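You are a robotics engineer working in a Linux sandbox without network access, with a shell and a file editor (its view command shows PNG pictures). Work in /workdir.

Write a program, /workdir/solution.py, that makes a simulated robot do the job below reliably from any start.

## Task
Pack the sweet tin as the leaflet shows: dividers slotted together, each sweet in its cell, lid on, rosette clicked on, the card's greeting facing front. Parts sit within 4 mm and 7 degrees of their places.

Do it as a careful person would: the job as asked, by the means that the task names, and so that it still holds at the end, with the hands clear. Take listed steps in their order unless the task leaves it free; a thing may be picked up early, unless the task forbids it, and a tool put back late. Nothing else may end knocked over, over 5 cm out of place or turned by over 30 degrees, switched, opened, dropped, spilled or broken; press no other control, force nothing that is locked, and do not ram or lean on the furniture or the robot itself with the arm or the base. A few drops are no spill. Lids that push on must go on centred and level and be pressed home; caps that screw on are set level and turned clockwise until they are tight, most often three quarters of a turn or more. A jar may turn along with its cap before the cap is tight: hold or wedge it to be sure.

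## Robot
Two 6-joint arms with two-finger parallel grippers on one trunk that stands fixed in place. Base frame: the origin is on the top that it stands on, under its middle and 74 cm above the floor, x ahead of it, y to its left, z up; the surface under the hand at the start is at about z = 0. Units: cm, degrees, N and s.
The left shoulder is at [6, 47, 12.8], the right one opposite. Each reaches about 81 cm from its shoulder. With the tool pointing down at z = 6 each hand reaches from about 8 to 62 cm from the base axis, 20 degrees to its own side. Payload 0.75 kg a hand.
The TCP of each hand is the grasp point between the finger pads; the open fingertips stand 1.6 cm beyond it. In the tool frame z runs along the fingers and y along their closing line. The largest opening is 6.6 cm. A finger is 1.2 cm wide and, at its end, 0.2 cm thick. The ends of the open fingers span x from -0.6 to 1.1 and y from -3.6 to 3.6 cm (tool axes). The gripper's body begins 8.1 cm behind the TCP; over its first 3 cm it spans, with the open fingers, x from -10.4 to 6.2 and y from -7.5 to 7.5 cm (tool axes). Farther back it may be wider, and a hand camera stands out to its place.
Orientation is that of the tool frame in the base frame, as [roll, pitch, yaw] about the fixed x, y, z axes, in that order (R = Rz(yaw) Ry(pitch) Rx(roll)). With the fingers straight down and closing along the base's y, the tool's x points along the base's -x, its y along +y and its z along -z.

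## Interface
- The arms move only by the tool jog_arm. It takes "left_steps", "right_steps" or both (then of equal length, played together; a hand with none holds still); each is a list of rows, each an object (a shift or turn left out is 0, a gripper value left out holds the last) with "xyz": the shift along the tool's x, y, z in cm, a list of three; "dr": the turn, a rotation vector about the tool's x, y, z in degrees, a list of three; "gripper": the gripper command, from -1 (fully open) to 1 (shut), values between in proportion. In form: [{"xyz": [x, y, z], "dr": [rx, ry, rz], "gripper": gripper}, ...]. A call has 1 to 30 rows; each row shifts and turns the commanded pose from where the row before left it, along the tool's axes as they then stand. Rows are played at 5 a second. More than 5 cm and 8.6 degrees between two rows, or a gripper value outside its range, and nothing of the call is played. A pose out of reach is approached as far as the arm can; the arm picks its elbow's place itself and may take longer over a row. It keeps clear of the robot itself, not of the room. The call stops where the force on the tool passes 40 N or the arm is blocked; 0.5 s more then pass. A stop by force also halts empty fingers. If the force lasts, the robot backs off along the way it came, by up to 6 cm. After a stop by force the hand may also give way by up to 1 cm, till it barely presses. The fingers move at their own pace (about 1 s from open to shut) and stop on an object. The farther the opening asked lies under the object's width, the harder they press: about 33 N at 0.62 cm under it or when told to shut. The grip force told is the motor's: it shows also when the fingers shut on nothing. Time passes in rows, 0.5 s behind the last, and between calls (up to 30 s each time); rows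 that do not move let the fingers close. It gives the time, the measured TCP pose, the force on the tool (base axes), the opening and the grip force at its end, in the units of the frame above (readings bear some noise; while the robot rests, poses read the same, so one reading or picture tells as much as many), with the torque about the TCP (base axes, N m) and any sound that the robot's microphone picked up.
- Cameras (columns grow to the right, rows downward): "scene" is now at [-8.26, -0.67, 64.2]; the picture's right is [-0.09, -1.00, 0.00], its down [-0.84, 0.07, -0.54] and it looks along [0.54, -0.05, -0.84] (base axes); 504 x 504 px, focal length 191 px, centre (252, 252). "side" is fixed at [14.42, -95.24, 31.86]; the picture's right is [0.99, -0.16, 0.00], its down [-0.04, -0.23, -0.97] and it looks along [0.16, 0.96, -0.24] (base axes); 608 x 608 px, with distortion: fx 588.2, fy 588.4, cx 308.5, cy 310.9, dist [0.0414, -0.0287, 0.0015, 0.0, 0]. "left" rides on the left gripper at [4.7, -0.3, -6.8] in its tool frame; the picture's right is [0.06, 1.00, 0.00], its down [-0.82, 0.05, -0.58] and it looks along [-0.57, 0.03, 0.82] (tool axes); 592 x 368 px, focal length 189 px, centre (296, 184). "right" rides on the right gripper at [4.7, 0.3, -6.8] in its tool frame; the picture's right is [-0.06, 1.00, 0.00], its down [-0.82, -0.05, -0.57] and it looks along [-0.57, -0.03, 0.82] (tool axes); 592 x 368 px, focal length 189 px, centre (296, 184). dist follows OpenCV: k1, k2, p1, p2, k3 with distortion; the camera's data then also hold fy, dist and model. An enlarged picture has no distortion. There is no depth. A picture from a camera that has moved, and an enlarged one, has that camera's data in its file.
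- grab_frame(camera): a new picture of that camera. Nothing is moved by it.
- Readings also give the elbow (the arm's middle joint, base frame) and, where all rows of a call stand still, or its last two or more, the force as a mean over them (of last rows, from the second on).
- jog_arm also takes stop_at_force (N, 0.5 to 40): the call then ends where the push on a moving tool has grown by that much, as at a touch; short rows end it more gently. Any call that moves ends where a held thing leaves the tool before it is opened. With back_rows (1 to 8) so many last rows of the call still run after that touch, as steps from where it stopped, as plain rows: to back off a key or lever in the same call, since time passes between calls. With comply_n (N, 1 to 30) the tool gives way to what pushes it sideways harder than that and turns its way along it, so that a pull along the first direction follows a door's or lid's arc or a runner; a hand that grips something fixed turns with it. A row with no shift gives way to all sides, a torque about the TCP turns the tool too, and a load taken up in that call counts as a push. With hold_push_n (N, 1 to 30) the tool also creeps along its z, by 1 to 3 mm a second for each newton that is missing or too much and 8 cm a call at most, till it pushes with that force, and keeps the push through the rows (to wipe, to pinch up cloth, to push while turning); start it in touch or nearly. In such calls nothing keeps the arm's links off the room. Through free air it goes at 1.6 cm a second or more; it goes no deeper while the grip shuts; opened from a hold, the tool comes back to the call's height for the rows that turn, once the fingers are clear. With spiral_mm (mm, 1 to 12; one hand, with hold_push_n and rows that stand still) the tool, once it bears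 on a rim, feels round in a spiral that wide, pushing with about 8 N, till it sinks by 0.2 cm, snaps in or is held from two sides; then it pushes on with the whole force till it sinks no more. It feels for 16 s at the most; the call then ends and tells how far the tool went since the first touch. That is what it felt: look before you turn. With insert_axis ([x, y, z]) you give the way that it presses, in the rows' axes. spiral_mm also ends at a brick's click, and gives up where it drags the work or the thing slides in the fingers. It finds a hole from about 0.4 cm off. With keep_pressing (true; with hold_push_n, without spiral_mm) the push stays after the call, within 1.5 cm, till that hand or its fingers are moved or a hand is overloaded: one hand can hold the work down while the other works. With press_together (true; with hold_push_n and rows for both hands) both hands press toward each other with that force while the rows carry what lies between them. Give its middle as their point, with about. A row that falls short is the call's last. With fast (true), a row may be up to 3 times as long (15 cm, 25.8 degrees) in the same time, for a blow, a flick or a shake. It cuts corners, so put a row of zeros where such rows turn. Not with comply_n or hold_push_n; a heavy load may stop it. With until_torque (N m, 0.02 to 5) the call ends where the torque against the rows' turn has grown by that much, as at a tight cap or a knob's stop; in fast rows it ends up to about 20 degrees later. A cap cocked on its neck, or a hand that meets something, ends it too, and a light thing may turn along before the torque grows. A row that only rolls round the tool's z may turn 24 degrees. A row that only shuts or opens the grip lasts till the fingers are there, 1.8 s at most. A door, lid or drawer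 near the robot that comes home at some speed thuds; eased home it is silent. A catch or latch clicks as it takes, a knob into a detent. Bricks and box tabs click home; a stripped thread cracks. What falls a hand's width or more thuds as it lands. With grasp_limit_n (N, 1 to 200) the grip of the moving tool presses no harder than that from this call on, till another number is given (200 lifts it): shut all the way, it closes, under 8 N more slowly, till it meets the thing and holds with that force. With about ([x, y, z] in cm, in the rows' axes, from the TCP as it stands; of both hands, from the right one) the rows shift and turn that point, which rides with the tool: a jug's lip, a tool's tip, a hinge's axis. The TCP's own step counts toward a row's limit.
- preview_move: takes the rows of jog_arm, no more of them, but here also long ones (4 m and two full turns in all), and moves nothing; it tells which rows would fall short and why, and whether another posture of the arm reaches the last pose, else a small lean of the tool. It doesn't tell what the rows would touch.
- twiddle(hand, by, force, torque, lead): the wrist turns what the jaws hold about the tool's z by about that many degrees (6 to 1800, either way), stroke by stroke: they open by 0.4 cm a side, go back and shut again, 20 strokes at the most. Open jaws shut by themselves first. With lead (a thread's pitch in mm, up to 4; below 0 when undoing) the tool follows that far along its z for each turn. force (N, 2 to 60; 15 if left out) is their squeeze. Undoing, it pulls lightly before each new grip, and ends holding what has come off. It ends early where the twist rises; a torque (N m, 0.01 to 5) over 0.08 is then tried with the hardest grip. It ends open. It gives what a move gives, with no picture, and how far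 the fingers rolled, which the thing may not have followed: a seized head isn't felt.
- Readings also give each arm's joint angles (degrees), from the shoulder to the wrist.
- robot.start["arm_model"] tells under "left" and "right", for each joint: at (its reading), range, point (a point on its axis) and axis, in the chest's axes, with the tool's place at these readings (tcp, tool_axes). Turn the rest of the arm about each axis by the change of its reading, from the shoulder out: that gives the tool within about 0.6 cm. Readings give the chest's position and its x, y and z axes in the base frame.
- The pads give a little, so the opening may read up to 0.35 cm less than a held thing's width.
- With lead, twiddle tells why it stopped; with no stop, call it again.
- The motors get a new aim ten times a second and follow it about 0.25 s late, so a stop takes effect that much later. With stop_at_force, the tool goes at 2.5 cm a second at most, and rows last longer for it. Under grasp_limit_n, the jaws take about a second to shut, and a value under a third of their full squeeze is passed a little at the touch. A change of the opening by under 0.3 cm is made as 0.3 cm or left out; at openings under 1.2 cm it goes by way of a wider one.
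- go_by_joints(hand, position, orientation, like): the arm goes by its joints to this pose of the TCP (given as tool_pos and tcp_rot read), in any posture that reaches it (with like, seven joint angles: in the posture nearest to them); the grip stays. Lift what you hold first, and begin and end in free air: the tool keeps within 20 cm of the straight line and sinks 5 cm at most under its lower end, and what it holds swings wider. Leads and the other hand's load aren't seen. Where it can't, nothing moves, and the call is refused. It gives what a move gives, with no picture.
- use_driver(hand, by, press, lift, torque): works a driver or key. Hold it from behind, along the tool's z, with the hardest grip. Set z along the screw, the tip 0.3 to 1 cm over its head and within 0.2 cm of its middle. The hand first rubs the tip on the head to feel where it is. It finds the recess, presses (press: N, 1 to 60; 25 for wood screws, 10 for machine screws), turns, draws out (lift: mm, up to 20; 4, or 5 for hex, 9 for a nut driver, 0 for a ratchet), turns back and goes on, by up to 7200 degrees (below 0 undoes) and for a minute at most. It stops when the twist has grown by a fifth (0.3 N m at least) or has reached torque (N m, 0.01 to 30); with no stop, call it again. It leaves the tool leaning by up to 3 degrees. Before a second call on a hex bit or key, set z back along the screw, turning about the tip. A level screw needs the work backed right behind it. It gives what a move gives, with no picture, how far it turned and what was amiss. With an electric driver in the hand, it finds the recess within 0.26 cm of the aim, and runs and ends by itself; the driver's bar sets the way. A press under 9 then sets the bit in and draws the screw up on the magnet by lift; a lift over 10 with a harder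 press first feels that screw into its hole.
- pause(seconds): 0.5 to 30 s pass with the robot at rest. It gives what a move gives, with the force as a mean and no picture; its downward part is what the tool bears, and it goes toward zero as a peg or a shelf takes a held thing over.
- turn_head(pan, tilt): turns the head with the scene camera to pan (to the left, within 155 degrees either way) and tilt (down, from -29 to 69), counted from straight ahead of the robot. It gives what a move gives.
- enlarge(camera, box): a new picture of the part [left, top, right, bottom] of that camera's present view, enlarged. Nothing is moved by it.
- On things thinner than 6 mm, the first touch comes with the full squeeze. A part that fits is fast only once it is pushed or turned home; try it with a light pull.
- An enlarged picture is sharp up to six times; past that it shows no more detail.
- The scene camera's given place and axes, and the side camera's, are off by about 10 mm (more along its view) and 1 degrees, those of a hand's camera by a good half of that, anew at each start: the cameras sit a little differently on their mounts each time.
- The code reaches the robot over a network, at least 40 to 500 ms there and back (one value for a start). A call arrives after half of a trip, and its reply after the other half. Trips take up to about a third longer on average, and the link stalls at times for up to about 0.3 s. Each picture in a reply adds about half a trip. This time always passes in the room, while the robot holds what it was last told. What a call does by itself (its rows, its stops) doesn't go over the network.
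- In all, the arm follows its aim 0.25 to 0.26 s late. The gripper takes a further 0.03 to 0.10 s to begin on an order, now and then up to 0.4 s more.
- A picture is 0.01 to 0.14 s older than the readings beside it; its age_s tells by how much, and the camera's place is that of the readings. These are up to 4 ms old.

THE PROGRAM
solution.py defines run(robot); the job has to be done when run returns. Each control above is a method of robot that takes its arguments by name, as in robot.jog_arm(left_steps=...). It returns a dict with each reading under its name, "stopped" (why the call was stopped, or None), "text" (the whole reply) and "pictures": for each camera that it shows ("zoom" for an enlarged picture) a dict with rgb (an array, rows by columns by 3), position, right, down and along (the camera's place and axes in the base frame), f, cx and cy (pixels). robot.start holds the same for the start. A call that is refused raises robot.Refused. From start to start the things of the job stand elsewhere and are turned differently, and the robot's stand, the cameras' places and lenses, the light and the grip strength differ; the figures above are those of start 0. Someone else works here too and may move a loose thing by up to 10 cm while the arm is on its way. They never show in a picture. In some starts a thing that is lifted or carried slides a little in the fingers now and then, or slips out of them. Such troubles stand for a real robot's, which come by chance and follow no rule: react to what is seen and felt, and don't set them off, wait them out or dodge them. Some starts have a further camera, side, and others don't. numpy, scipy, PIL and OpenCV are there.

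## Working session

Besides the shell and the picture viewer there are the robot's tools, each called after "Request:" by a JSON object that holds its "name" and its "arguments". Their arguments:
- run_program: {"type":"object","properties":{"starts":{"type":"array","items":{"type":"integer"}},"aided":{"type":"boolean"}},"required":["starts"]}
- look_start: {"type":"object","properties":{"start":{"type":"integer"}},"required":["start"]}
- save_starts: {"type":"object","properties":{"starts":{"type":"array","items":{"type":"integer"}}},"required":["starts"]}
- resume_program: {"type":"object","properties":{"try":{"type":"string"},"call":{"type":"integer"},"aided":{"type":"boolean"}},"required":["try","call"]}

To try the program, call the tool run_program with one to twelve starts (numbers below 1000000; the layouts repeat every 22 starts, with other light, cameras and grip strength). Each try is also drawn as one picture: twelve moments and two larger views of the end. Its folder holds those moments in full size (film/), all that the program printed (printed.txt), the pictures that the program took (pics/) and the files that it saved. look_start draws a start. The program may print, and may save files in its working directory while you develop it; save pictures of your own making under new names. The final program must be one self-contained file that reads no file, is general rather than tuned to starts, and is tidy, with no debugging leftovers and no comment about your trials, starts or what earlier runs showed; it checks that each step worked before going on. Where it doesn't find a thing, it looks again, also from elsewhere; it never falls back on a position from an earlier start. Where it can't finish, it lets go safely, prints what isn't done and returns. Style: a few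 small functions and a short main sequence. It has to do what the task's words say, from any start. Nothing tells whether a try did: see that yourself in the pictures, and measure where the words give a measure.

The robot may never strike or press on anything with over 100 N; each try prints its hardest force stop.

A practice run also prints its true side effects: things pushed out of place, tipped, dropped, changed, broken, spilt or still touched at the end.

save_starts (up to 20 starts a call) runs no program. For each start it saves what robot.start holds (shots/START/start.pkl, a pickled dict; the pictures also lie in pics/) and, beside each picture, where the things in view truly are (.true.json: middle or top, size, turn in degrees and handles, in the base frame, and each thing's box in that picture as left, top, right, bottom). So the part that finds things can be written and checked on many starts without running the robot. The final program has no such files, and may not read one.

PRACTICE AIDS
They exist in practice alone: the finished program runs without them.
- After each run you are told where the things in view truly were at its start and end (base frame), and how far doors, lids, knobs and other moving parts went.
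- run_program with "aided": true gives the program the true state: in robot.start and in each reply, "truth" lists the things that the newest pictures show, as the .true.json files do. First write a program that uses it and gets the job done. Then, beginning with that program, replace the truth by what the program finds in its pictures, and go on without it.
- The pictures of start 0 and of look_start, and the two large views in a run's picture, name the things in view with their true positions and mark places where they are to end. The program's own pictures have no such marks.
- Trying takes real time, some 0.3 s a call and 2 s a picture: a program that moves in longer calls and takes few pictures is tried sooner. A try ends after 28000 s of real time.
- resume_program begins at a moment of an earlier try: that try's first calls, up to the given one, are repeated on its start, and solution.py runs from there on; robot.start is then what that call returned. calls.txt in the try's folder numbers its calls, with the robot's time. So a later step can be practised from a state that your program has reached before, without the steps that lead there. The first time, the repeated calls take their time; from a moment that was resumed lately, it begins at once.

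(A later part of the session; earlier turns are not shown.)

```bash
cd /workdir && cat src/a_geometry.py src/b_arm.py src/d_things.py
```

```text
from contextlib import suppress

import cv2
import numpy as np
from scipy.spatial.transform import Rotation

inv, norm = np.linalg.inv, np.linalg.norm


class Trouble(Exception):
    """A step did not work out."""


# ---------------------------------------------------------------- geometry (cm, degrees)

def pose(x=0., y=0., z=0., rx=0., ry=0., rz=0.):
    T = np.eye(4)
    T[:3, :3] = cv2.Rodrigues(np.radians([rx, ry, rz]).astype(float))[0]
    T[:3, 3] = x, y, z
    return T


def twist(T):
    return np.r_[T[:3, 3], Rotation.from_matrix(T[:3, :3]).as_rotvec(degrees=True)]


def frame(position, axes):
    return pose(*position, *Rotation.from_matrix(axes).as_rotvec(degrees=True))


def heading(T):
    return np.degrees(np.arctan2(T[1, 0], T[0, 0]))


def wrap(angle, period=360):
    return (angle + period / 2) % period - period / 2


def apply(T, points):
    return np.asarray(points, float) @ T[:3, :3].T + T[:3, 3]


def raised(T, height):
    return pose(z=height) @ T


def hand(x, y, z, yaw=0., tilt=0.):
    """Fingers down, camera looking toward yaw; a tilt swings the fingers to the camera's side."""
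    return pose(x, y, z, rz=yaw) @ pose(ry=180 + tilt)


def least_squares(residual, x, spread, scale, weights=1.):
    """Robust Gauss-Newton with a prior of that spread about zero; gives x and its information."""
    x = np.array(x, float)
    for _ in range(3):
        r = residual(x)
        J = np.stack([(residual(x + 1e-3 * e) - r) / 1e-3 for e in np.eye(len(x))], 1)
        weight = weights / (1 + (r / scale) ** 2) ** 2
        information = J.T @ (J * weight[:, None])
        x -= np.linalg.solve(information + np.diag(1 / spread ** 2), J.T @ (r * weight) + x / spread ** 2)
    return x, information


# ---------------------------------------------------------------- arms

JOINTS = [0, 1, 3, 4, 5, 6]
MOUNTS = {'left': pose(4.71, -0.28, -6.85, -28.088, -26.431, 83.65),
          'right': pose(4.71, 0.28, -6.85, -26.87, -28.525, 90.236)}
FULL_OPENING = 6.6


def row(step):
    return {'xyz': step[:3].tolist(), 'dr': step[3:].tolist()}


class Arm:
    """One arm: kinematics with learnt joint offsets, and moves that make up for joint friction."""

    def __init__(self, robot, side):
        self.robot, self.side, self.reply = robot, side, robot.start
        model, chest = robot.start['arm_model'][side], np.array(robot.start['chest position'])
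        self.zero = np.array(model['at'])[JOINTS]
        self.limits = np.array(model['range'])[JOINTS]
        self.pivots = np.array(model['point'])[JOINTS] + chest
        self.axes = np.array(model['axis'])[JOINTS]
        self.axes /= norm(self.axes, axis=1)[:, None]
        self.tool_at_zero = frame(model['tcp'] + chest, np.transpose(model['tool_axes']))
        self.shoulder, self.sign = self.pivots[1], np.sign(self.pivots[1, 1])
        self.base, self.offsets, self.mount = np.eye(4), np.zeros(6), MOUNTS[side]
        self.lag_trim, self.camera = np.zeros((3, 6)), Camera(robot, self)
        self.q, self.command, self.load = self.zero, None, None
        self.take(robot.start)
        self.camera_bias = (robot.start['pictures'][side]['position']
                            - (self.forward(self.q)[0] @ self.mount)[:3, 3])

    def forward(self, q):
        """Tool pose and Jacobian for joint angles q."""
        T, axes, pivots = np.eye(4), [], []
        for axis, pivot, turn in zip(self.axes, self.pivots, q - self.zero):
            axes.append(T[:3, :3] @ axis)
            pivots.append(apply(T, pivot))
            link = pose(0, 0, 0, *axis * turn)
            link[:3, 3] = pivot - link[:3, :3] @ pivot
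            T = T @ link
        T = T @ self.tool_at_zero
        return T, np.vstack([np.radians(np.cross(axes, T[:3, 3] - pivots)).T, np.transpose(axes)])

    def inverse(self, T, q):
        """Joint angles near q for the tool pose T; None where there are none."""
        for _ in range(25):
            now, J = self.forward(q)
            error = np.r_[T[:3, 3] - now[:3, 3], twist(T @ inv(now))[3:]]
            if abs(error).max() < 2e-3:
                return q
            step = np.linalg.solve(J.T @ J + 1e-5 * np.eye(6), J.T @ error)
            q = q + step * min(1, 20 / abs(step).max())
        return None

    def true_pose(self, q):
        return self.base @ self.forward(q + self.offsets)[0]

    @property
    def tool(self):
        return self.true_pose(self.q)

    def joints_for(self, T):
        """Joint readings that put the tool at T, with the elbow up; None if out of reach."""
        T = inv(self.base) @ T
        wrist = apply(T, [0, 0, -20]) - self.shoulder
        if norm(wrist) > 59.8:
            return None
        bearing = np.degrees(np.arctan2(wrist[1], wrist[0]))
        roll = wrap(heading(T @ pose(rz=90)) - 90 - bearing)
        sense = np.sign(self.axes[0, 2])
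        q = self.inverse(T, np.array([sense * bearing, 15, 70, 0, 95, -sense * roll]))
        if q is None:
            return None
        q = q - self.offsets
        q[5] = wrap(q[5])
        return q if (q > self.limits[:, 0] + 3).all() and (q < self.limits[:, 1] - 3).all() else None

    def effort(self, T):
        """How awkward the pose T is for this arm: about 0 at ease, 100 and more out of reach."""
        stretch = norm(apply(inv(self.base) @ T, [0, 0, -20]) - self.shoulder)
        out = T[:2, 3] - self.shoulder[:2]
        turn = abs(wrap(heading(T @ pose(rz=90)) - 90 - np.degrees(np.arctan2(out[1], out[0]))))
        return (100 * (stretch > 59.5 or turn > 165) + 0.5 * max(0, stretch - 56) + turn / 360
                + turn / 30 * (norm(out) < 19))

    def reaches(self, *poses):
        """Whether the hand, open as it is, can pass through these poses without meeting the robot itself."""
        goals = [self.joints_for(T) for T in poses]
        if any(q is None for q in goals):
            return False
        self.anchor()
        path = self.route(goals[0], 12) + goals[1:]
        commands = [self.command] + [self.forward(q + self.lag(q, np.zeros(6, int)))[0] for q in path]
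        rows = [row(twist(inv(A) @ B)) for A, B in zip(commands, commands[1:])]
        return 'fall short' not in self.robot.preview_move(**{self.side + '_steps': rows})['text']

    def lag(self, q, ways):
        """How far the command has to lead each joint that moves in its way (-1, 0 or 1)."""
        reach = norm(self.forward(q)[0][:2, 3] - self.shoulder[:2])
        sag = np.array([0, -0.35 - 0.021 * reach, -0.4, 0, 0, 0])
        friction = np.array([0.13, 0.5 + 0.011 * reach, 0.45, 0.2, 0.22, 0.2])
        trim = np.where(ways == 0, self.lag_trim[[1, -1]].mean(0), self.lag_trim[ways, range(6)])
        return sag + ways * friction + trim

    def take(self, reply):
        """Keeps the readings of a reply."""
        self.reply = reply
        read = frame(reply[self.side + '_tool_pos'],
                     Rotation.from_euler('xyz', reply[self.side + '_tcp_rot'], degrees=True).as_matrix())
        coarse = np.array(reply[self.side + '_joint angles'])[JOINTS]
        fine = self.inverse(read, coarse)
        self.q = coarse if fine is None else fine
        self.opening = reply[self.side + '_grip_width']

    def jog(self, rows, **options):
        self.take(self.robot.jog_arm(**{self.side + '_steps': rows}, **options))
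        stopped = self.reply['stopped']
        if stopped or 'out of reach' in self.reply['text']:
            self.command = None
            if stopped and 'left the tool' in stopped:
                self.load = None
            raise Trouble('the %s arm fell short: %s' % (self.side, stopped or 'out of reach'))

    def anchor(self):
        """Where the commanded pose is not known, commands the one at which the hand rests."""
        if self.command is not None:
            return
        T = self.forward(self.q + self.lag(self.q, np.zeros(6, int)))[0]
        angles = Rotation.from_matrix(T[:3, :3]).as_euler('xyz', degrees=True)
        self.take(self.robot.go_by_joints(hand=self.side, position=T[:3, 3].tolist(), orientation=angles.tolist(),
                                          like=list(self.reply[self.side + '_joint angles'])))
        self.command = T

    def play(self, path):
        """Runs through these joint angles and leaves no joint pulling; gives each joint's last way."""
        self.anchor()
        ways, mark, commands = np.zeros(6, int), self.q, []
        for q in path:
            moved = abs(q - mark) > 0.025
            ways, mark = np.where(moved, np.sign(q - mark), ways).astype(int), np.where(moved, q, mark)
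            commands.append(self.forward(q + self.lag(q, ways))[0])
        commands += commands[-1:] * 3 + [self.forward(path[-1] + self.lag(path[-1], 0 * ways))[0]]
        rows = []
        for T in commands:
            step = twist(inv(self.command) @ T)
            parts = int(max(norm(step[:3]) / 4.9, norm(step[3:]) / 8.4)) + 1
            for k in range(parts, 0, -1):
                part = twist(inv(self.command) @ T) / k
                rows.append(row(part))
                self.command = self.command @ pose(*part)
        for first in range(0, len(rows), 30):
            self.jog(rows[first:first + 30])
        return ways

    def route(self, goal, pace):
        """Joint angles along a sweep round the shoulder to goal, at most pace cm a row."""
        ends = [self.true_pose(q)[:3, 3] - self.shoulder for q in (self.q, goal)]
        polar = np.array([[norm(p[:2]), np.arctan2(p[1], p[0]), p[2]] for p in ends])
        rows = int(1.3 * max(norm(ends[1] - ends[0]) / pace, abs(goal - self.q)[3:].max() / 2 / pace)) + 1
        path = []
        for t in np.arange(1, rows) / rows:
            t -= 0.3 * np.sin(2 * np.pi * t) / (2 * np.pi)
            q = self.q + t * (goal - self.q)
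            radius, bearing, height = polar[0] + t * (polar[1] - polar[0])
            T = self.true_pose(q)
            T[:3, 3] = self.shoulder + [radius * np.cos(bearing), radius * np.sin(bearing), height]
            exact = self.inverse(inv(self.base) @ T, q + self.offsets)
            path.append(q if exact is None else exact - self.offsets)
        return path + [goal]

    def move(self, T, pace=4., within=None, tries=5):
        """Goes to T; with within (cm), in free air, corrects until it is that near."""
        goal = self.joints_for(T)
        if goal is None:
            raise Trouble('the %s hand cannot reach %s' % (self.side, T[:3, 3].round(1)))
        ways = self.play(self.route(goal, pace))
        for _ in range(tries if within else 0):
            self.lag_trim[ways, range(6)] += np.clip(0.5 * (goal - self.q), -0.2, 0.2)
            miss = twist(inv(T) @ self.tool)
            if max(norm(miss[:3]), norm(miss[3:]) / 5) < within:
                break
            ways = self.play([goal])
        if norm((self.tool - T)[:3, 3]) > 1.5:
            self.command = None
            raise Trouble('something is in the way of the %s hand' % self.side)

    def rise(self, height, pace=1.):
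        """Goes straight up, also where the commanded pose is not known."""
        if self.command is None:
            rows = int(height / pace) + 1
            self.jog([row(np.r_[self.tool[2, :3] * (height + 0.5) / rows, 0, 0, 0])] * rows)
        else:
            self.move(raised(self.tool, height), pace)

    def press(self, force, **options):
        """Pushes straight down with that force."""
        self.command = None
        self.take(self.robot.jog_arm(**{self.side + '_steps': [{}] * 15}, hold_push_n=force, **options))

    def travel(self, T, height):
        """Goes to T with the TCP at least that high on the way, and gently if it holds something."""
        if self.tool[2, 3] < height - 0.5 and norm((self.tool - T)[:2, 3]) > 2:
            self.rise(height - self.tool[2, 3], 2.)
        self.move(T, 4. if self.load is None else 2.)

    def park(self):
        T = hand(28, 36 * self.sign, 22 if self.load is None else 12, -20 * self.sign)
        if norm((self.tool - T)[:3, 3]) > 4:
            self.travel(T, 8)

    def grip(self, opening, force=200):
        """Sets the opening (0 shuts on whatever is between the fingers) and gives what it reads."""
        if opening == 0 or abs(opening - self.opening) > 0.15:
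            self.jog([{'gripper': float(1 - 2 * opening / FULL_OPENING)}, {}], grasp_limit_n=force)
        return self.opening


# ---------------------------------------------------------------- the things of the job

TRAY, PADS = 0.4, np.array([0.41, 0, 1.1])


def blend(rgb, *mixes, margin=2):
    """A score that is above zero for a colour where all these mixes of red, green and blue are."""
    return ((rgb @ np.transpose(mixes).astype(np.float32)).min(-1) - margin) / (rgb.sum(-1) + 30)


def pinch(x, z, yaw=0., tilt=0., roll=0.):
    """The tool's pose when the ends of its pads pinch at that place on a thing."""
    return pose(x, 0, z, rz=yaw) @ pose(rx=roll) @ hand(0, 0, 0, 0, tilt) @ pose(*-PADS)


class Thing:
    """Colour and shape of a thing, in a frame at the middle of its underside with x along it."""
    rest_height, oblong, squeeze, details, blends_in, roughness = 0., True, 200, (), True, 0.05
    label, label_side, lookout, push, spiral, leeway, plainness = None, (0, -1, 0), None, 0, 0, 0.33, 1.
    fittings, hitches, drop = (), (), 0.

    def shows(self, points, eye):
        """Which points of the silhouette can be told by colour."""
        return np.ones(len(points), bool)

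    def ends(self, inner, outer):
        """How plainly the thing ends between these colours, taken in steps outward across its edge."""
        inner, outer = self.colour(inner), self.colour(outer)
        return np.where((inner > 0) & (outer < 0), inner - outer, 0)

    def footprint(self, points):
        """Where, seen from above, the thing's colour is to be and where not."""
        return abs(self.beyond(points) + 0.15) < 0.3, abs(abs(self.beyond(points)) - 1.6) < 0.4

    def beyond(self, points):
        """How far points lie outside the thing's outline, seen from above."""
        return (abs(points[..., :2]) - np.divide(self.extent, 2)).max(-1)

    def distance(self, points):
        return np.maximum(self.beyond(points), points[..., 2] - self.height)


class Fingers(Thing):
    def __init__(self, opening):
        self.opening = opening

    @staticmethod
    def colour(rgb):
        return np.minimum(62 - rgb.max(-1), 3 * (15 - np.ptp(rgb, axis=-1))) / (rgb.max(-1) + 40)

    def parts(self, eye):
        blade = np.array([[1.517, 1.639, -1.6], [0.901, 0.18, 1.6], [0.901, 0, 1.61], [-0.082, 0, 1.59],
                          [-1.545, 0.4, -2.4]]) + [0, self.opening / 2, 0]
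        return [blade, blade * [1, -1, 1]]

    def shows(self, points, eye):
        return points[:, 2] > -1.5

    def corners(self):
        """Points along the edges of both fingers, from their ends up."""
        return np.vstack([box([-0.08 - 0.33 * up, 0.9 + 0.19 * up],
                              np.outer([-1, 1], self.opening / 2 + np.array([0, 0.18 + 0.46 * up])).ravel(), [1.6 - up])
                          for up in np.arange(0, 4, 0.15)])


class Tin(Thing):
    name, extent, height, floor, wall, map_height = 'tin', (22.6, 17.1), 4.57, 0.6, 0.29, 4.4
    width, opening = wall, 2.
    label = box(np.arange(-4, 4, 0.1), [-extent[1] / 2], np.arange(1.2, 3.8, 0.1))

    def __init__(self, *fittings):
        self.fittings = fittings

    @staticmethod
    def colour(rgb):
        return blend(rgb, (1, -1.1, 0), (1, 0, -1.4))

    @staticmethod
    def ink(rgb):
        return blend(rgb, (0, 0.75, -1), (1, -1, 0))

    def parts(self, eye):
        (x, y), walls = np.divide(self.extent, 2), []
        for s in (-1, 1):
            walls += [box([s * x, s * (x - self.wall)], [-y, y], [self.floor * (s * eye[0] < x), self.height]),
                      box([-x, x], [s * y, s * (y - self.wall)], [self.floor * (s * eye[1] < y), self.height])]
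        return walls

    def shows(self, points, eye):
        across = (abs(points[:, :2]) - np.divide(self.extent, 2)).argmax(1)
        steep = abs(eye - points)[range(len(points)), across] > 0.33 * norm(eye - points, axis=1)
        return (points[:, 2] > self.height - 0.3) | (points[:, 2] > 0.1) & steep

    def distance(self, points):
        return np.maximum(super().distance(points), -self.wall - self.beyond(points))


class GlazedTin(Tin):
    """The tin as it shows through the lid's window."""
    name = 'tin under the lid'

    @staticmethod
    def colour(rgb):
        return blend(rgb, (1, -0.97, 0), (0, -0.78, 1))

    def shows(self, points, eye):
        return (points[:, 2] > self.height - 0.3) & (self.beyond(points) > -0.1)


class Divider(Thing):
    height, rest_height, map_height = 2.4, TRAY, 2.
    width, opening, release = 0.2, 1.8, 1.1
    turns, play, heights = (0, 180), (0.3, 0.03, 0.02, 0.1, 0.3, 0.2), (4.4, 3.)
    hitches = [(0, 0, 1.2), (0, 0, 2.3), (0, 0, 1.1, 0, 6), (0, 0, 1.1, 0, -6), (0, 0, 2, 0, 11), (0, 0, 2, 0, -11)]
    lookout, rest, tolerance = hand(0, -1.6, 7.5, 90, -15), (0.1, 0.02, 0.5, 0, 1.5, 0.1), 0.12

    def __init__(self, name, length):
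        self.name, self.extent = name, (length, 0.2)
        self.details = [box([s * length / 2 - 2, s * length / 2 + 2], [-1, 1], [0, 3.5]) for s in (-1, 1)]
        self.grasps = [pinch(4.2 - length / 2, 1.9, 0, tilt) for tilt in (0, 10, 20, -10)]

    @staticmethod
    def colour(rgb):
        return blend(rgb, (0, 0.76, -1), (1, -0.92, 0), (-1, 1.85, -1))

    def parts(self, eye):
        x = self.extent[0] / 2
        return [np.vstack([box([-x, x], [-0.1, 0.1], [0.2, 2.2]), box([0.2 - x, x - 0.2], [-0.1, 0.1], [0, 2.4])])]

    def footprint(self, points):
        beyond, beside = abs(points[..., 0]) - self.extent[0] / 2, abs(points[..., 1])
        return ((beyond < 0) & (beside < 0.25),
                (beyond < 0) & (abs(beside - 1.75) < 0.15) | (abs(beyond - 1.4) < 0.6) & (beside < 1.5))


class Grid(Thing):
    """The dividers that stand in the tin, known by their top edges."""
    colour = staticmethod(Divider.colour)

    def __init__(self, dividers):
        self.bodies = bodies(dividers)

    def parts(self, eye):
        return self.bodies

    def shows(self, points, eye):
        return points[:, 2] > Tin.floor + Divider.height - 0.05


class Lid(Thing):
    name, rest_height, map_height = 'lid', TRAY, 1.7
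    turns, label, label_side = (0,), box(np.arange(-1.5, 1.6, 0.1), [6., 6.2, 6.4], [1.7, 2.]), (0, 0, 1)
    extent, rim, bar, plate, knob, height, slot = (23.45, 17.95), 1.33, 0.33, 1.2, 3., 3.8, 6.2
    width, opening, release, push, seat, leeway = 2.2, 4., 1.5, 26, 3.6, 1.
    play, heights, tolerance = (0.1, 0.1, 0.1, 1, 1, 1), (3., 1.5), 0.1
    grasps, rest = [pinch(0, 2, yaw) for yaw in range(0, 360, 45)], (0.2, 0.2, 0.4, 1.5, 1.5, 0.5)

    @staticmethod
    def colour(rgb):
        glint = (rgb[..., :2].min(-1) - 220) / 300
        return np.maximum(blend(rgb, (0.36, 0.34, -1), (-1, 1.7, 0)), glint)

    @staticmethod
    def ink(rgb):
        return blend(rgb, (0.3, 0.3, -1))

    def shows(self, points, eye):
        return abs(self.beyond(points) + 0.7) > 0.6

    def parts(self, eye):
        (x, y), bars = np.divide(self.extent, 2), []
        for s in (-1, 1):
            bars += [box([s * x, s * (x - self.bar)], [-y, y], [self.rim * (s * eye[0] < x), self.rim]),
                     box([-x, x], [s * y, s * (y - self.bar)], [self.rim * (s * eye[1] < y), self.rim])]
        return bars + [rings((1.1, self.plate), (1.1, self.knob - 0.1), (1., self.knob)),
                       rings((0.3, self.knob), (0.3, self.height - 0.1), (0.2, self.height)),
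                       box([-1.8, 1.8], [self.slot - 0.45, self.slot + 0.45], [self.plate, 2.4])]


class ClosedTin(Lid):
    """The tin with its lid on, known by that lid."""
    name, rest_height, map_height = 'closed tin', 0., Lid.seat + Lid.rim

    def parts(self, eye):
        return [part + [0, 0, self.seat] for part in super().parts(eye)]


class Round(Thing):
    """A thing turned about its upright axis, given by pairs of radius and height."""
    oblong, turns, rest_height = False, range(0, 360, 15), TRAY

    def __init__(self, name, profile, mixes):
        self.name, self.profile, self.mixes = name, np.array(profile), mixes
        self.extent, self.height = (2 * self.profile[:, 0].max(),) * 2, self.profile[-1, 1]
        self.map_height = 0.8 * self.height + TRAY

    def colour(self, rgb):
        return blend(rgb, *self.mixes)

    def parts(self, eye):
        return [rings(*self.profile)]

    def beyond(self, points):
        return norm(points[..., :2], axis=-1) - self.extent[0] / 2

    def footprint(self, points):
        return self.beyond(points) < -0.2, abs(self.beyond(points) - 1.1) < 0.4


class Sweet(Round):
    play, heights, tolerance, drop = (0.2, 0.03, 0.2, 0, 0, 0), (4.4, 1.), 0.15, 0.1
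    width, opening, release, squeeze, blends_in = 3.5, 5., 0.6, 3, False
    grasps = [pinch(0, z, 0, tilt) for z in (2.6, 3.05) for tilt in (0, 10, 20, -10)]
    rest, middle, cup = (0.4, 0.4, 0.03, 0, 0, 0), 1.75, [(0, 0.1), (1.5, 0.1), (1.88, 1.3)]
    details = [box([-2.4, 2.4], [-2.4, 2.4], [1.5, 3])]

    @staticmethod
    def paper(rgb):
        return blend(rgb, (1, -0.94, 0), (-1, 1.2, 0), (0, 0.878, -1), (0, -0.72, 1), margin=0)

    def skin(self):
        """Points all over the sweet, from its middle; their normals times their areas; and their
        kinds: 0 for the sweet itself, 1 for the garnish on top and 2 for the paper cup."""
        line = np.vstack([self.cup, self.profile[self.profile[:, 1] > 1.3], [(0, self.height)]])
        run = np.r_[0, np.cumsum(norm(np.diff(line, axis=0), axis=1))]
        line = np.stack([np.interp(np.linspace(0, run[-1], 22), run, column) for column in line.T], 1)
        middles, steps = (line[1:] + line[:-1]) / 2, np.diff(line, axis=0)
        points = rings(*middles, count=16)
        normals = rings(*steps[:, ::-1] * [1, -1] * middles[:, :1] * 2 * np.pi / 16, count=16)
        kinds = np.where(middles[:, 1] < 1.35, 2, middles[:, 0] < 0.35).repeat(16)
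        return points - [0, 0, self.middle], normals, kinds

    def stands(self, view, T):
        """Whether the garnish shows where the top of an upright sweet at T would be."""
        top = apply(T, rings((0.1, self.height), (0.2, self.height)))
        return np.mean(self.colour(view.colours(view.pixels(top[None]))) > 0) < 0.6

    def shows(self, points, eye):
        return points[:, 2] > 1.65

    def ends(self, inner, outer):
        step = norm(inner - outer, axis=-1) / (norm(inner, axis=-1) + 30)
        sharp = (self.colour(inner) > 0) & (step > np.where(self.colour(outer) < 0, 0.1, 0.3))
        return step * sharp * (np.arange(sharp.shape[1]) < sharp.argmax(1)[:, None] + 7)


class Rosette(Round):
    play, heights, tolerance, drop = (0.1, 0.03, 0.1, 0, 0, 0), (2.5, 1.2), 0.1, 0.7
    width, opening, release, push, spiral, blends_in = 3.2, 4.8, 1.2, 26, 4, False
    grasps = [pinch(0, 0.9, 0, tilt) for tilt in (0, 10, 20)]
    rest, roughness = (0.2, 0.2, 0.3, 0, 0, 0), 0.18
    details = [box([-2.4, 2.4], [-2.4, 2.4], [0, 2])]


class Card(Thing):
    name, extent, height, rest_height, map_height = 'card', (7., 0.2), 4.5, TRAY, 2.6
    width, opening, release, turns, plainness = 0.2, 1.4, 1.6, (0,), 0.8
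    play, heights, tolerance, drop = (0.2, 0.03, 0.05, 0.2, 0.3, 0.4), (3., 1.6), 0.1, 0.15
    grasps = [pose(rz=turn) @ pinch(x, 3.6, 0, tilt, roll) for turn in (0, 180)
              for x, tilt in ((-1, 0), (2.5, 25)) for roll in (0, 5, -5, 10, -10)]
    lookout, rest, hitches = hand(0, -0.5, 7.5, 90, -15), (0.4, 0.05, 0.2, 0.3, 1, 0.5), [(0, 0, 1.2)]
    details = [box([-4.7, 4.7], [-1, 1], [0, 5])]
    label = box(np.arange(-3, 3, 0.1), [-0.1], np.arange(0.3, 3.8, 0.1))

    @staticmethod
    def colour(rgb):
        glint = (rgb.min(-1) - 220) / 300
        return np.maximum(blend(rgb, (1, -0.905, 0), (0.1, -0.78, 1), (0.05, 0.86, -1), margin=0), glint)

    @staticmethod
    def ink(rgb):
        return blend(rgb, (1, -1.3, 0))

    def parts(self, eye):
        return [box(*np.outer(self.extent, [-0.5, 0.5]), [0, self.height])]

    def footprint(self, points):
        beyond, beside = abs(points[..., 0]) - self.extent[0] / 2, abs(points[..., 1])
        return (beyond < 0) & (beside < 0.5), abs(np.maximum(beyond, beside) - 2.2) < 0.4


BALL = [(1.75 * np.cos(a), 1.85 + 1.6 * np.sin(a)) for a in np.radians(np.arange(-20, 90, 15))]
DRUM = [(1.68, 1.2), (1.68, 2.9), (1.57, 3.12), (1.32, 3.22)]
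SWEETS = {'R': Sweet('carrot barfi', DRUM, [(1, -1.95, 0), (0, 0.85, -1)]),
          'Y': Sweet('besan laddoo', BALL, [(1, -0.77, -1), (-1, 1.7, 0), (0, 0.62, -1)]),
          'G': Sweet('pista peda', DRUM, [(-1, 0.98, 0), (0, 0.68, -1)]),
          'W': Sweet('coconut laddoo', BALL, [(1, -0.91, 0), (0, 1.1, -1), (-0.75, 0, 1)])}
ROSETTE = Rosette('rosette', [(1.62, 0), (1.62, 1.05), (1.52, 1.35), (0.4, 1.85)], [(1, -1.15, 0), (0, 0.7, -1)])
TIN, GLAZED_TIN, CLOSED_TIN, LID, CARD = Tin(), GlazedTin(), ClosedTin(), Lid(), Card()
LONG, SHORT = Divider('long divider', 21.8), Divider('short divider', 16.3)
FREE, ON_TABLE = (2, 2, 2, 5, 5, 5), (2, 2, 0, 0, 0, 5)
```

```bash
cd /workdir && cat src/c_vision.py src/e_cameras.py
```

```text
# ---------------------------------------------------------------- seeing

class View:
    """A picture, the place of its camera, and the first row in which the robot may hide things."""

    def __init__(self, picture, place, gains=1.):
        self.rgb, self.f, self.place = (picture['rgb'] * gains).astype(np.float32), picture['f'], place
        self.centre = np.array([picture['cx'], picture['cy']]) - 0.5
        self.size, self.robot_row = np.array(self.rgb.shape[1::-1]), 0

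    def project(self, points):
        """Pixels of points given in the camera's frame."""
        return self.centre + self.f * points[..., :2] / np.maximum(points[..., 2:], 0.3)

    def pixels(self, points):
        return self.project(apply(inv(self.place), points))

    def colours(self, pixels):
        pixels = pixels.astype(np.float32)
        return cv2.remap(self.rgb, pixels[..., 0], pixels[..., 1], cv2.INTER_LINEAR)


def read_place(picture):
    return frame(picture['position'], np.transpose([picture['right'], picture['down'], picture['along']]))


def box(xs, ys, zs):
    return np.array([[x, y, z] for x in xs for y in ys for z in zs], float)


def rings(*radii_and_heights, count=28):
    turn = np.linspace(0, 2 * np.pi, count, endpoint=False)
    return np.vstack([np.c_[r * np.cos(turn), r * np.sin(turn), 0 * turn + z] for r, z in radii_and_heights])


def bodies(things):
    """The convex bodies, in the room, of things at their poses."""
    return [apply(T, part) for thing, T in things for part in thing.parts(np.zeros(3))]


def in_front(points, near=0.8):
    """The corners of a convex body, cut off just before the lens."""
    ahead = points[:, 2] > near
    a, b = points[ahead][:, None], points[~ahead][None]
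    cuts = a + (b - a) * (near - a[..., 2:]) / (b[..., 2:] - a[..., 2:])
    return np.vstack([points[ahead], cuts.reshape(-1, 3)])


def outline(view, parts, T, covers=()):
    """Points (in the thing's frame) along the silhouette of convex parts at T, their outward normals,
    and the number of the straight edge of each. What lies over covers (convex bodies) is left out."""
    to_camera = inv(view.place) @ T
    bodies = [apply(to_camera, p) for p in parts] + [apply(inv(view.place), c) for c in covers]
    hulls, points, normals, edges = [], [np.zeros((0, 3))], [np.zeros((0, 2))], [np.zeros(0, int)]
    for k, corners in enumerate(map(in_front, bodies)):
        if len(corners) < 3:
            continue
        corners = corners[cv2.convexHull(view.project(corners).astype(np.float32), returnPoints=False)[:, 0]]
        start = view.project(corners)
        side = np.roll(start, -1, 0) - start
        length = norm(side, axis=1) + 1e-9
        normal = side[:, ::-1] * [1, -1] / length[:, None]
        hulls.append((k, normal, (start * normal).sum(1)))
        if k < len(parts):
            run = np.r_[0, np.cumsum(length)]
            at = np.arange(1.5, run[-1], 3)
            e = np.searchsorted(run, at) - 1
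            a, b, t = corners[e], np.roll(corners, -1, 0)[e], ((at - run[e]) / length[e])[:, None]
            wa, wb = (1 - t) / a[:, 2:], t / b[:, 2:]
            points.append((a * wa + b * wb) / (wa + wb))
            normals.append(normal[e])
            edges.append(1000 * k + e)
    points, normals, edges = np.vstack(points), np.vstack(normals), np.concatenate(edges)
    pixels = view.project(points)
    free = ((pixels > 4) & (pixels < view.size - 5)).all(1)
    for k, normal, level in hulls:
        free[free] = (edges[free] // 1000 == k) | (((pixels + normals)[free] @ normal.T - level).max(1) > 1)
    return apply(inv(to_camera), points[free]), normals[free], edges[free]


def robot_black(rgb):
    return (rgb.max(-1) < 58) & (np.ptp(rgb, axis=-1) < 11)


def find_edges(view, pixels, normals, thing, reach):
    """How far along each normal the thing ends (NaN if not within reach), and if the robot hides it."""
    steps = np.arange(-reach - 3.5, reach + 3.6, 0.5)
    rgb = view.colours(pixels[:, None] + normals[:, None] * steps[:, None])
    fall, rows = thing.ends(rgb[:, :-6], rgb[:, 6:]), np.arange(len(pixels))
    merit = np.minimum(fall, 0.6 * fall.max(1, keepdims=True)) * (1.5 - abs(steps[3:-3]) / (reach + 2))
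    at = np.argmax(merit + 0.05 * fall, 1) + 3
    for _ in range(2):
        at = np.clip(at, 4, len(steps) - 5)
        window = rgb[rows[:, None], at[:, None] + np.arange(-4, 5)]
        contrast = window[:, :1] - window[:, -1:]
        share = ((window - window[:, -1:]) * contrast).sum(2) / ((contrast ** 2).sum(2) + 1e-6)
        offset = steps[at] - 2.25 + 0.5 * np.clip(share, 0, 1).sum(1)
        at = np.round(2 * (offset - steps[0])).astype(int)
    found, hidden = fall.max(1) > 0, np.zeros(len(pixels), bool)
    if not isinstance(thing, Fingers):
        hidden = np.where(found, robot_black(window[:, -1]), robot_black(rgb[:, len(steps) // 2]))
        hidden &= pixels[:, 1] + found * offset * normals[:, 1] > view.robot_row
    return np.where(found & ~hidden, offset, np.nan), hidden


class Trace:
    """A thing's silhouette at T in one picture, and where edges are found up to slack cm from it.

    The points of a long straight edge err alike, so they share the weight of a few; weights have one
    column for the edges that tell the thing's x and one for its y."""

    def __init__(self, view, thing, T, covers, slack):
        eye = (inv(T) @ view.place)[:3, 3]
        points, normals, edges = outline(view, thing.parts(eye), T, covers)
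        used = thing.shows(points, eye)
        points, normals, edges = points[used], normals[used], edges[used]
        reach = np.clip(round(max(slack, thing.roughness) * view.f / norm(eye)), 2, 80)
        pixels, offset, hidden = view.pixels(apply(T, points)), np.zeros(0), np.zeros(0, bool)
        if used.any():
            offset, hidden = find_edges(view, pixels, normals, thing, reach)
        moves = [abs(((view.pixels(apply(T, points + step)) - pixels) * normals).sum(1)) for step in np.eye(3)[:2] / 10]
        weights = np.eye(2)[np.argmax(moves, 0)] / np.hypot(1, np.bincount(edges, ~hidden)[edges] / 10)[:, None]
        found = np.isfinite(offset)
        self.view, self.scale, self.seen, self.weight = view, reach / 2, (~hidden).sum(), weights[~hidden].sum(0)
        self.points, self.normals, self.weights = points[found], normals[found], weights[found]
        self.levels = ((pixels * normals).sum(1) + offset)[found]

    def misses(self, T):
        return ((self.view.pixels(apply(T, self.points)) * self.normals).sum(1) - self.levels) / self.scale


class Fit:
    """The pose near guess at which a thing's silhouette lies best on the pictures.

    spread is the doubt about the guess (cm and degrees, in the thing's frame), slack how far (cm)
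    edges are looked for at first; quality is the share of the silhouette in sight that was found,
    and shares are the same for the edges that tell its x and for those that tell its y."""

    def __init__(self, views, thing, guess, spread, slack=1., covers=(), pivot=(0, 0, 0)):
        x, spread, members = np.zeros(6), np.maximum(spread, 1e-3) * 3., (thing, *thing.fittings)
        self.pose, self.quality, self.shares, self.seen, self.doubt = guess, 0., np.zeros(2), 0, spread

        def moved(x):
            return guess @ pose(*pivot) @ pose(*x) @ inv(pose(*pivot))

        def misses(x):
            T = moved(x)
            return np.concatenate([trace.misses(T) for trace in traces])

        for share in (1, 1, 0.7, 0.4, 0.2, 0.1, 0, 0):
            traces = []
            for member in members:
                rest = [*covers, *bodies((other, self.pose) for other in members if other is not member)]
                traces += [Trace(view, member, self.pose, rest, share * slack) for view in views]
            weights, self.seen = np.concatenate([t.weights for t in traces]), sum(t.seen for t in traces)
            if len(weights) < 8:
                return
            x, information = least_squares(misses, x, spread, 1., weights.sum(1))
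            self.pose = moved(x)
        self.traces = traces  #D
        found, in_sight = weights[abs(misses(x)) < 1.3].sum(0), sum(t.weight for t in traces)
        self.quality, self.shares = found.sum() / in_sight.sum() / thing.plainness, found / (in_sight + 2)
        self.doubt = np.sqrt(np.diag(inv(information + np.diag(1 / spread ** 2))))


def label_share(views, thing, T):
    """How much of the thing's label shows its ink with the thing at T; NaN if no view faces it."""
    shares = []
    for view in views:
        eye = (inv(T) @ view.place)[:3, 3] - thing.label.mean(0)
        rgb = view.colours(view.pixels(apply(T, thing.label)[None]))[0]
        if eye @ thing.label_side > 0.2 * norm(eye) and robot_black(rgb).mean() < 0.3:
            shares.append(np.mean(thing.ink(rgb) > 0))
    return np.mean(shares) if shares else np.nan


def right_way_round(views, thing, T):
    """T or T turned half round, whichever has the label on the side where the pictures show it."""
    if thing.label is None:
        return T
    ways = [T, T @ pose(rz=180)]
    return ways[np.argmax(np.nan_to_num([label_share(views, thing, way) for way in ways], nan=0.04))]


def colour_map(views, colour, middle, half, height, cell):
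    """Seen from above, at that height: 1 where that colour shows, -1 where another does, else 0."""
    xs, ys = (np.arange(m - h, m + h, cell) for m, h in zip(middle, half))
    points = np.stack([*np.meshgrid(xs, ys), np.full((len(ys), len(xs)), height)], -1)
    marks = np.zeros(points.shape[:2], np.float32)
    for view in views:
        rgb = view.colours(view.pixels(points))
        shown = ~robot_black(rgb)
        marks[shown] = np.sign(colour(rgb))[shown]
    return points, marks


def search(views, thing, middle, half, avoid=(), cell=0.2, most=8):
    """Poses in a region, the likeliest first, at which the thing's colour fills its footprint."""
    margin = thing.extent[0] / 2 + 2
    points, marks = colour_map(views, thing.colour, middle, np.add(half, margin), thing.map_height, cell)
    for T, extent in avoid:
        marks[(abs(apply(inv(T), points)[..., :2]) < np.divide(extent, 2)).all(-1)] = -1
    span = np.arange(-int(margin / cell), int(margin / cell) + 1) * cell
    grid = np.stack([*np.meshgrid(span, span), np.zeros((len(span), len(span)))], -1)
    yaws = np.arange(0, 180, 3) if thing.extent[0] != thing.extent[1] else [0]
    scores = []
    for yaw in yaws:
        inside, around = thing.footprint(apply(pose(rz=-yaw), grid))
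        kernel = (inside / inside.sum() - around / around.sum()) / 2
        scores.append(cv2.filter2D(marks, -1, kernel.astype(np.float32), borderType=cv2.BORDER_CONSTANT))
    best, turn = np.max(scores, 0), np.argmax(scores, 0)
    best[(abs(points[..., :2] - middle) > half).any(-1)] = 0
    found = []
    while len(found) < most and best.max() > 0.25:
        at = np.unravel_index(best.argmax(), best.shape)
        found.append(pose(*points[at][:2], thing.rest_height, rz=yaws[turn[at]]))
        best[(abs(apply(inv(found[-1]), points)[..., :2]) < np.maximum(np.divide(thing.extent, 2), 2)).all(-1)] = 0
    return found


def lie(views, sweet, near):
    """How a sweet lies whose middle is about at near: the pose of that middle, with z along the sweet's
    axis, and the area (cm2) by which its colours then agree with the pictures."""
    (points, normals, kinds), random = sweet.skin(), np.random.default_rng(0)
    middles, axes = near + random.normal(size=(2400, 3)) * [0.8, 0.8, 1.2], random.normal(size=(2400, 3))
    for noise in np.geomspace(0.6, 0.04, 12):
        axes /= norm(axes, axis=1)[:, None]
        angles = np.c_[np.arctan2(axes[:, 1], axes[:, 0]), np.arccos(axes[:, 2])]
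        turns, score = Rotation.from_euler('ZY', angles).as_matrix(), 0
        spots, facing = middles[:, None] + points @ turns.transpose(0, 2, 1), normals @ turns.transpose(0, 2, 1)
        for view in views:
            rays, rgb = view.place[:3, 3] - spots, view.colours(view.pixels(spots))
            areas = np.maximum((rays * facing).sum(-1), 0) / norm(rays, axis=-1) * ~robot_black(rgb)
            paper = np.clip(200 * sweet.paper(rgb), -1, 1)
            own = np.minimum(np.clip(200 * sweet.colour(rgb), -1, 1), -paper)
            score += (areas * np.choose(kinds, [own, -3 * own, 0.4 * paper])).sum(1) / len(views)
        best = np.argsort(-score)[:60]
        found = frame(middles[best[0]], turns[best[0]]), score[best[0]]
        middles, axes = (a[best].repeat(12, 0) + noise * random.normal(size=(720, 3)) for a in (middles, axes))
    return found


# ---------------------------------------------------------------- cameras and their calibration

class Camera:
    """The head's camera or, with arm, that hand's."""

    def __init__(self, robot, arm=None):
        self.robot, self.arm, self.name = robot, arm, arm.side if arm else 'scene'
        self.levelling, self.gains, self.wide = np.eye(4), np.ones(3), None

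    def view(self, picture):
        place, arm = read_place(picture), self.arm
        if arm is None:
            return View(picture, self.levelling @ place, self.gains)
        q = arm.inverse(pose(*-arm.camera_bias) @ place @ inv(MOUNTS[arm.side]), arm.q)
        arm.q = arm.q if q is None else q
        view = View(picture, arm.tool @ arm.mount, self.gains)
        view.robot_row = view.pixels(apply(arm.tool, box([1.2], [-3.5, 3.5], [1.7])))[:, 1].min()
        return view

    def look(self):
        self.wide = self.view(self.robot.grab_frame(camera=self.name)['pictures'][self.name])
        return self.wide

    def balance(self, view, tin):
        """Sets the colour gains by the cream floor of the empty tin."""
        floor = apply(tin, box(np.arange(-8, 8, 0.5), np.arange(-5, 5, 0.5), [TIN.floor]))
        rgb = view.colours(view.pixels(floor[None]))[0] / self.gains
        rgb = rgb[(rgb.min(1) > 90) & (rgb.max(1) < 248)]
        if len(rgb) > 30:
            self.gains = np.array([1.01, 1, 0.895]) / np.median(rgb / rgb[:, 1:2], 0)

    def zoom(self, points):
        """An enlarged picture that takes in these points, as they lay in the last wide one."""
        pixels, size = self.wide.pixels(points), self.wide.size
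        low, high = np.clip(pixels.min(0), 0, size), np.clip(pixels.max(0), 0, size)
        span = np.round(size * np.clip(((high - low) / size).max(), 1 / 6, 0.9))
        corner = np.clip(np.round((low + high - span) / 2), 0, size - span)
        reply = self.robot.enlarge(camera=self.name, box=np.r_[corner, corner + span].astype(int).tolist())
        return self.view(reply['pictures']['zoom'])

    def study(self, thing, T):
        """A wide picture, and enlarged ones of the thing's fine parts."""
        return [self.look()] + [self.zoom(apply(T, detail)) for detail in thing.details]

    def zoom_on(self, thing, T, margin=2.):
        corners = np.vstack(thing.parts(np.zeros(3)))
        return self.zoom(apply(T, box(*np.c_[corners.min(0) - margin, corners.max(0) + margin])))


def best_fit(views, thing, guess, spread, slack=1., covers=(), pivot=(0, 0, 0), enough=0.85, also=()):
    """A fit from the guess or, if that is not good enough, the best from poses round it as well."""
    shifts, fits = 0.5 * slack * np.eye(3)[np.array(spread[:3]) > 0.12], []
    for shift in [np.zeros(3), *shifts, *-shifts, *also]:
        fits.append(Fit(views, thing, guess @ pose(*shift), spread, slack, covers, pivot))
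        if fits[-1].quality > enough and fits[-1].seen > 40:
            break
    return max(fits, key=lambda fit: fit.quality * min(fit.seen, 40) + (fit is fits[0]))


def on_table(T):
    return pose(T[0, 3], T[1, 3], rz=heading(T))


def fit_mount(arm, view):
    """How the camera sits on the hand, going by the outline of the fingers; None if that is not clear."""
    fit = best_fit([view], Fingers(arm.opening), view.place @ inv(MOUNTS[arm.side]), (0.5, 0.5, 0.5, 0.12, 0.12, 0.12), 1.1)
    return twist(inv(fit.pose) @ view.place @ inv(MOUNTS[arm.side])) if fit.quality > 0.85 else None


def fit_joint_offsets(arm, mount, tin, sightings):
    """Sets the arm's base and joint offsets so that it sees the tin where it is, from every posture."""

    def misses(x):
        arm.base = pose(*arm.shoulder) @ pose(x[0], x[1], x[2], rz=x[3]) @ pose(*-arm.shoulder)
        arm.offsets, arm.mount = np.r_[0, x[4:9]], pose(*x[9:]) @ pose(*mount) @ MOUNTS[arm.side]
        return np.concatenate([twist(inv(tin) @ arm.true_pose(q) @ arm.mount @ seen) / np.hypot(doubt, floor)
                               for q, seen, doubt in sightings])

    floor = np.array([0.05, 0.05, 0.05, 0.15, 0.15, 0.15])
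    spread = np.array([1.5, 1.5, 0.15, 2, 1.5, 1.5, 3, 2, 2, 0.04, 0.04, 0.04, 0.15, 0.15, 0.15])
    x = least_squares(misses, np.zeros(15), spread, 1e3)[0]
    return misses(least_squares(misses, x, spread, 4.)[0])
```

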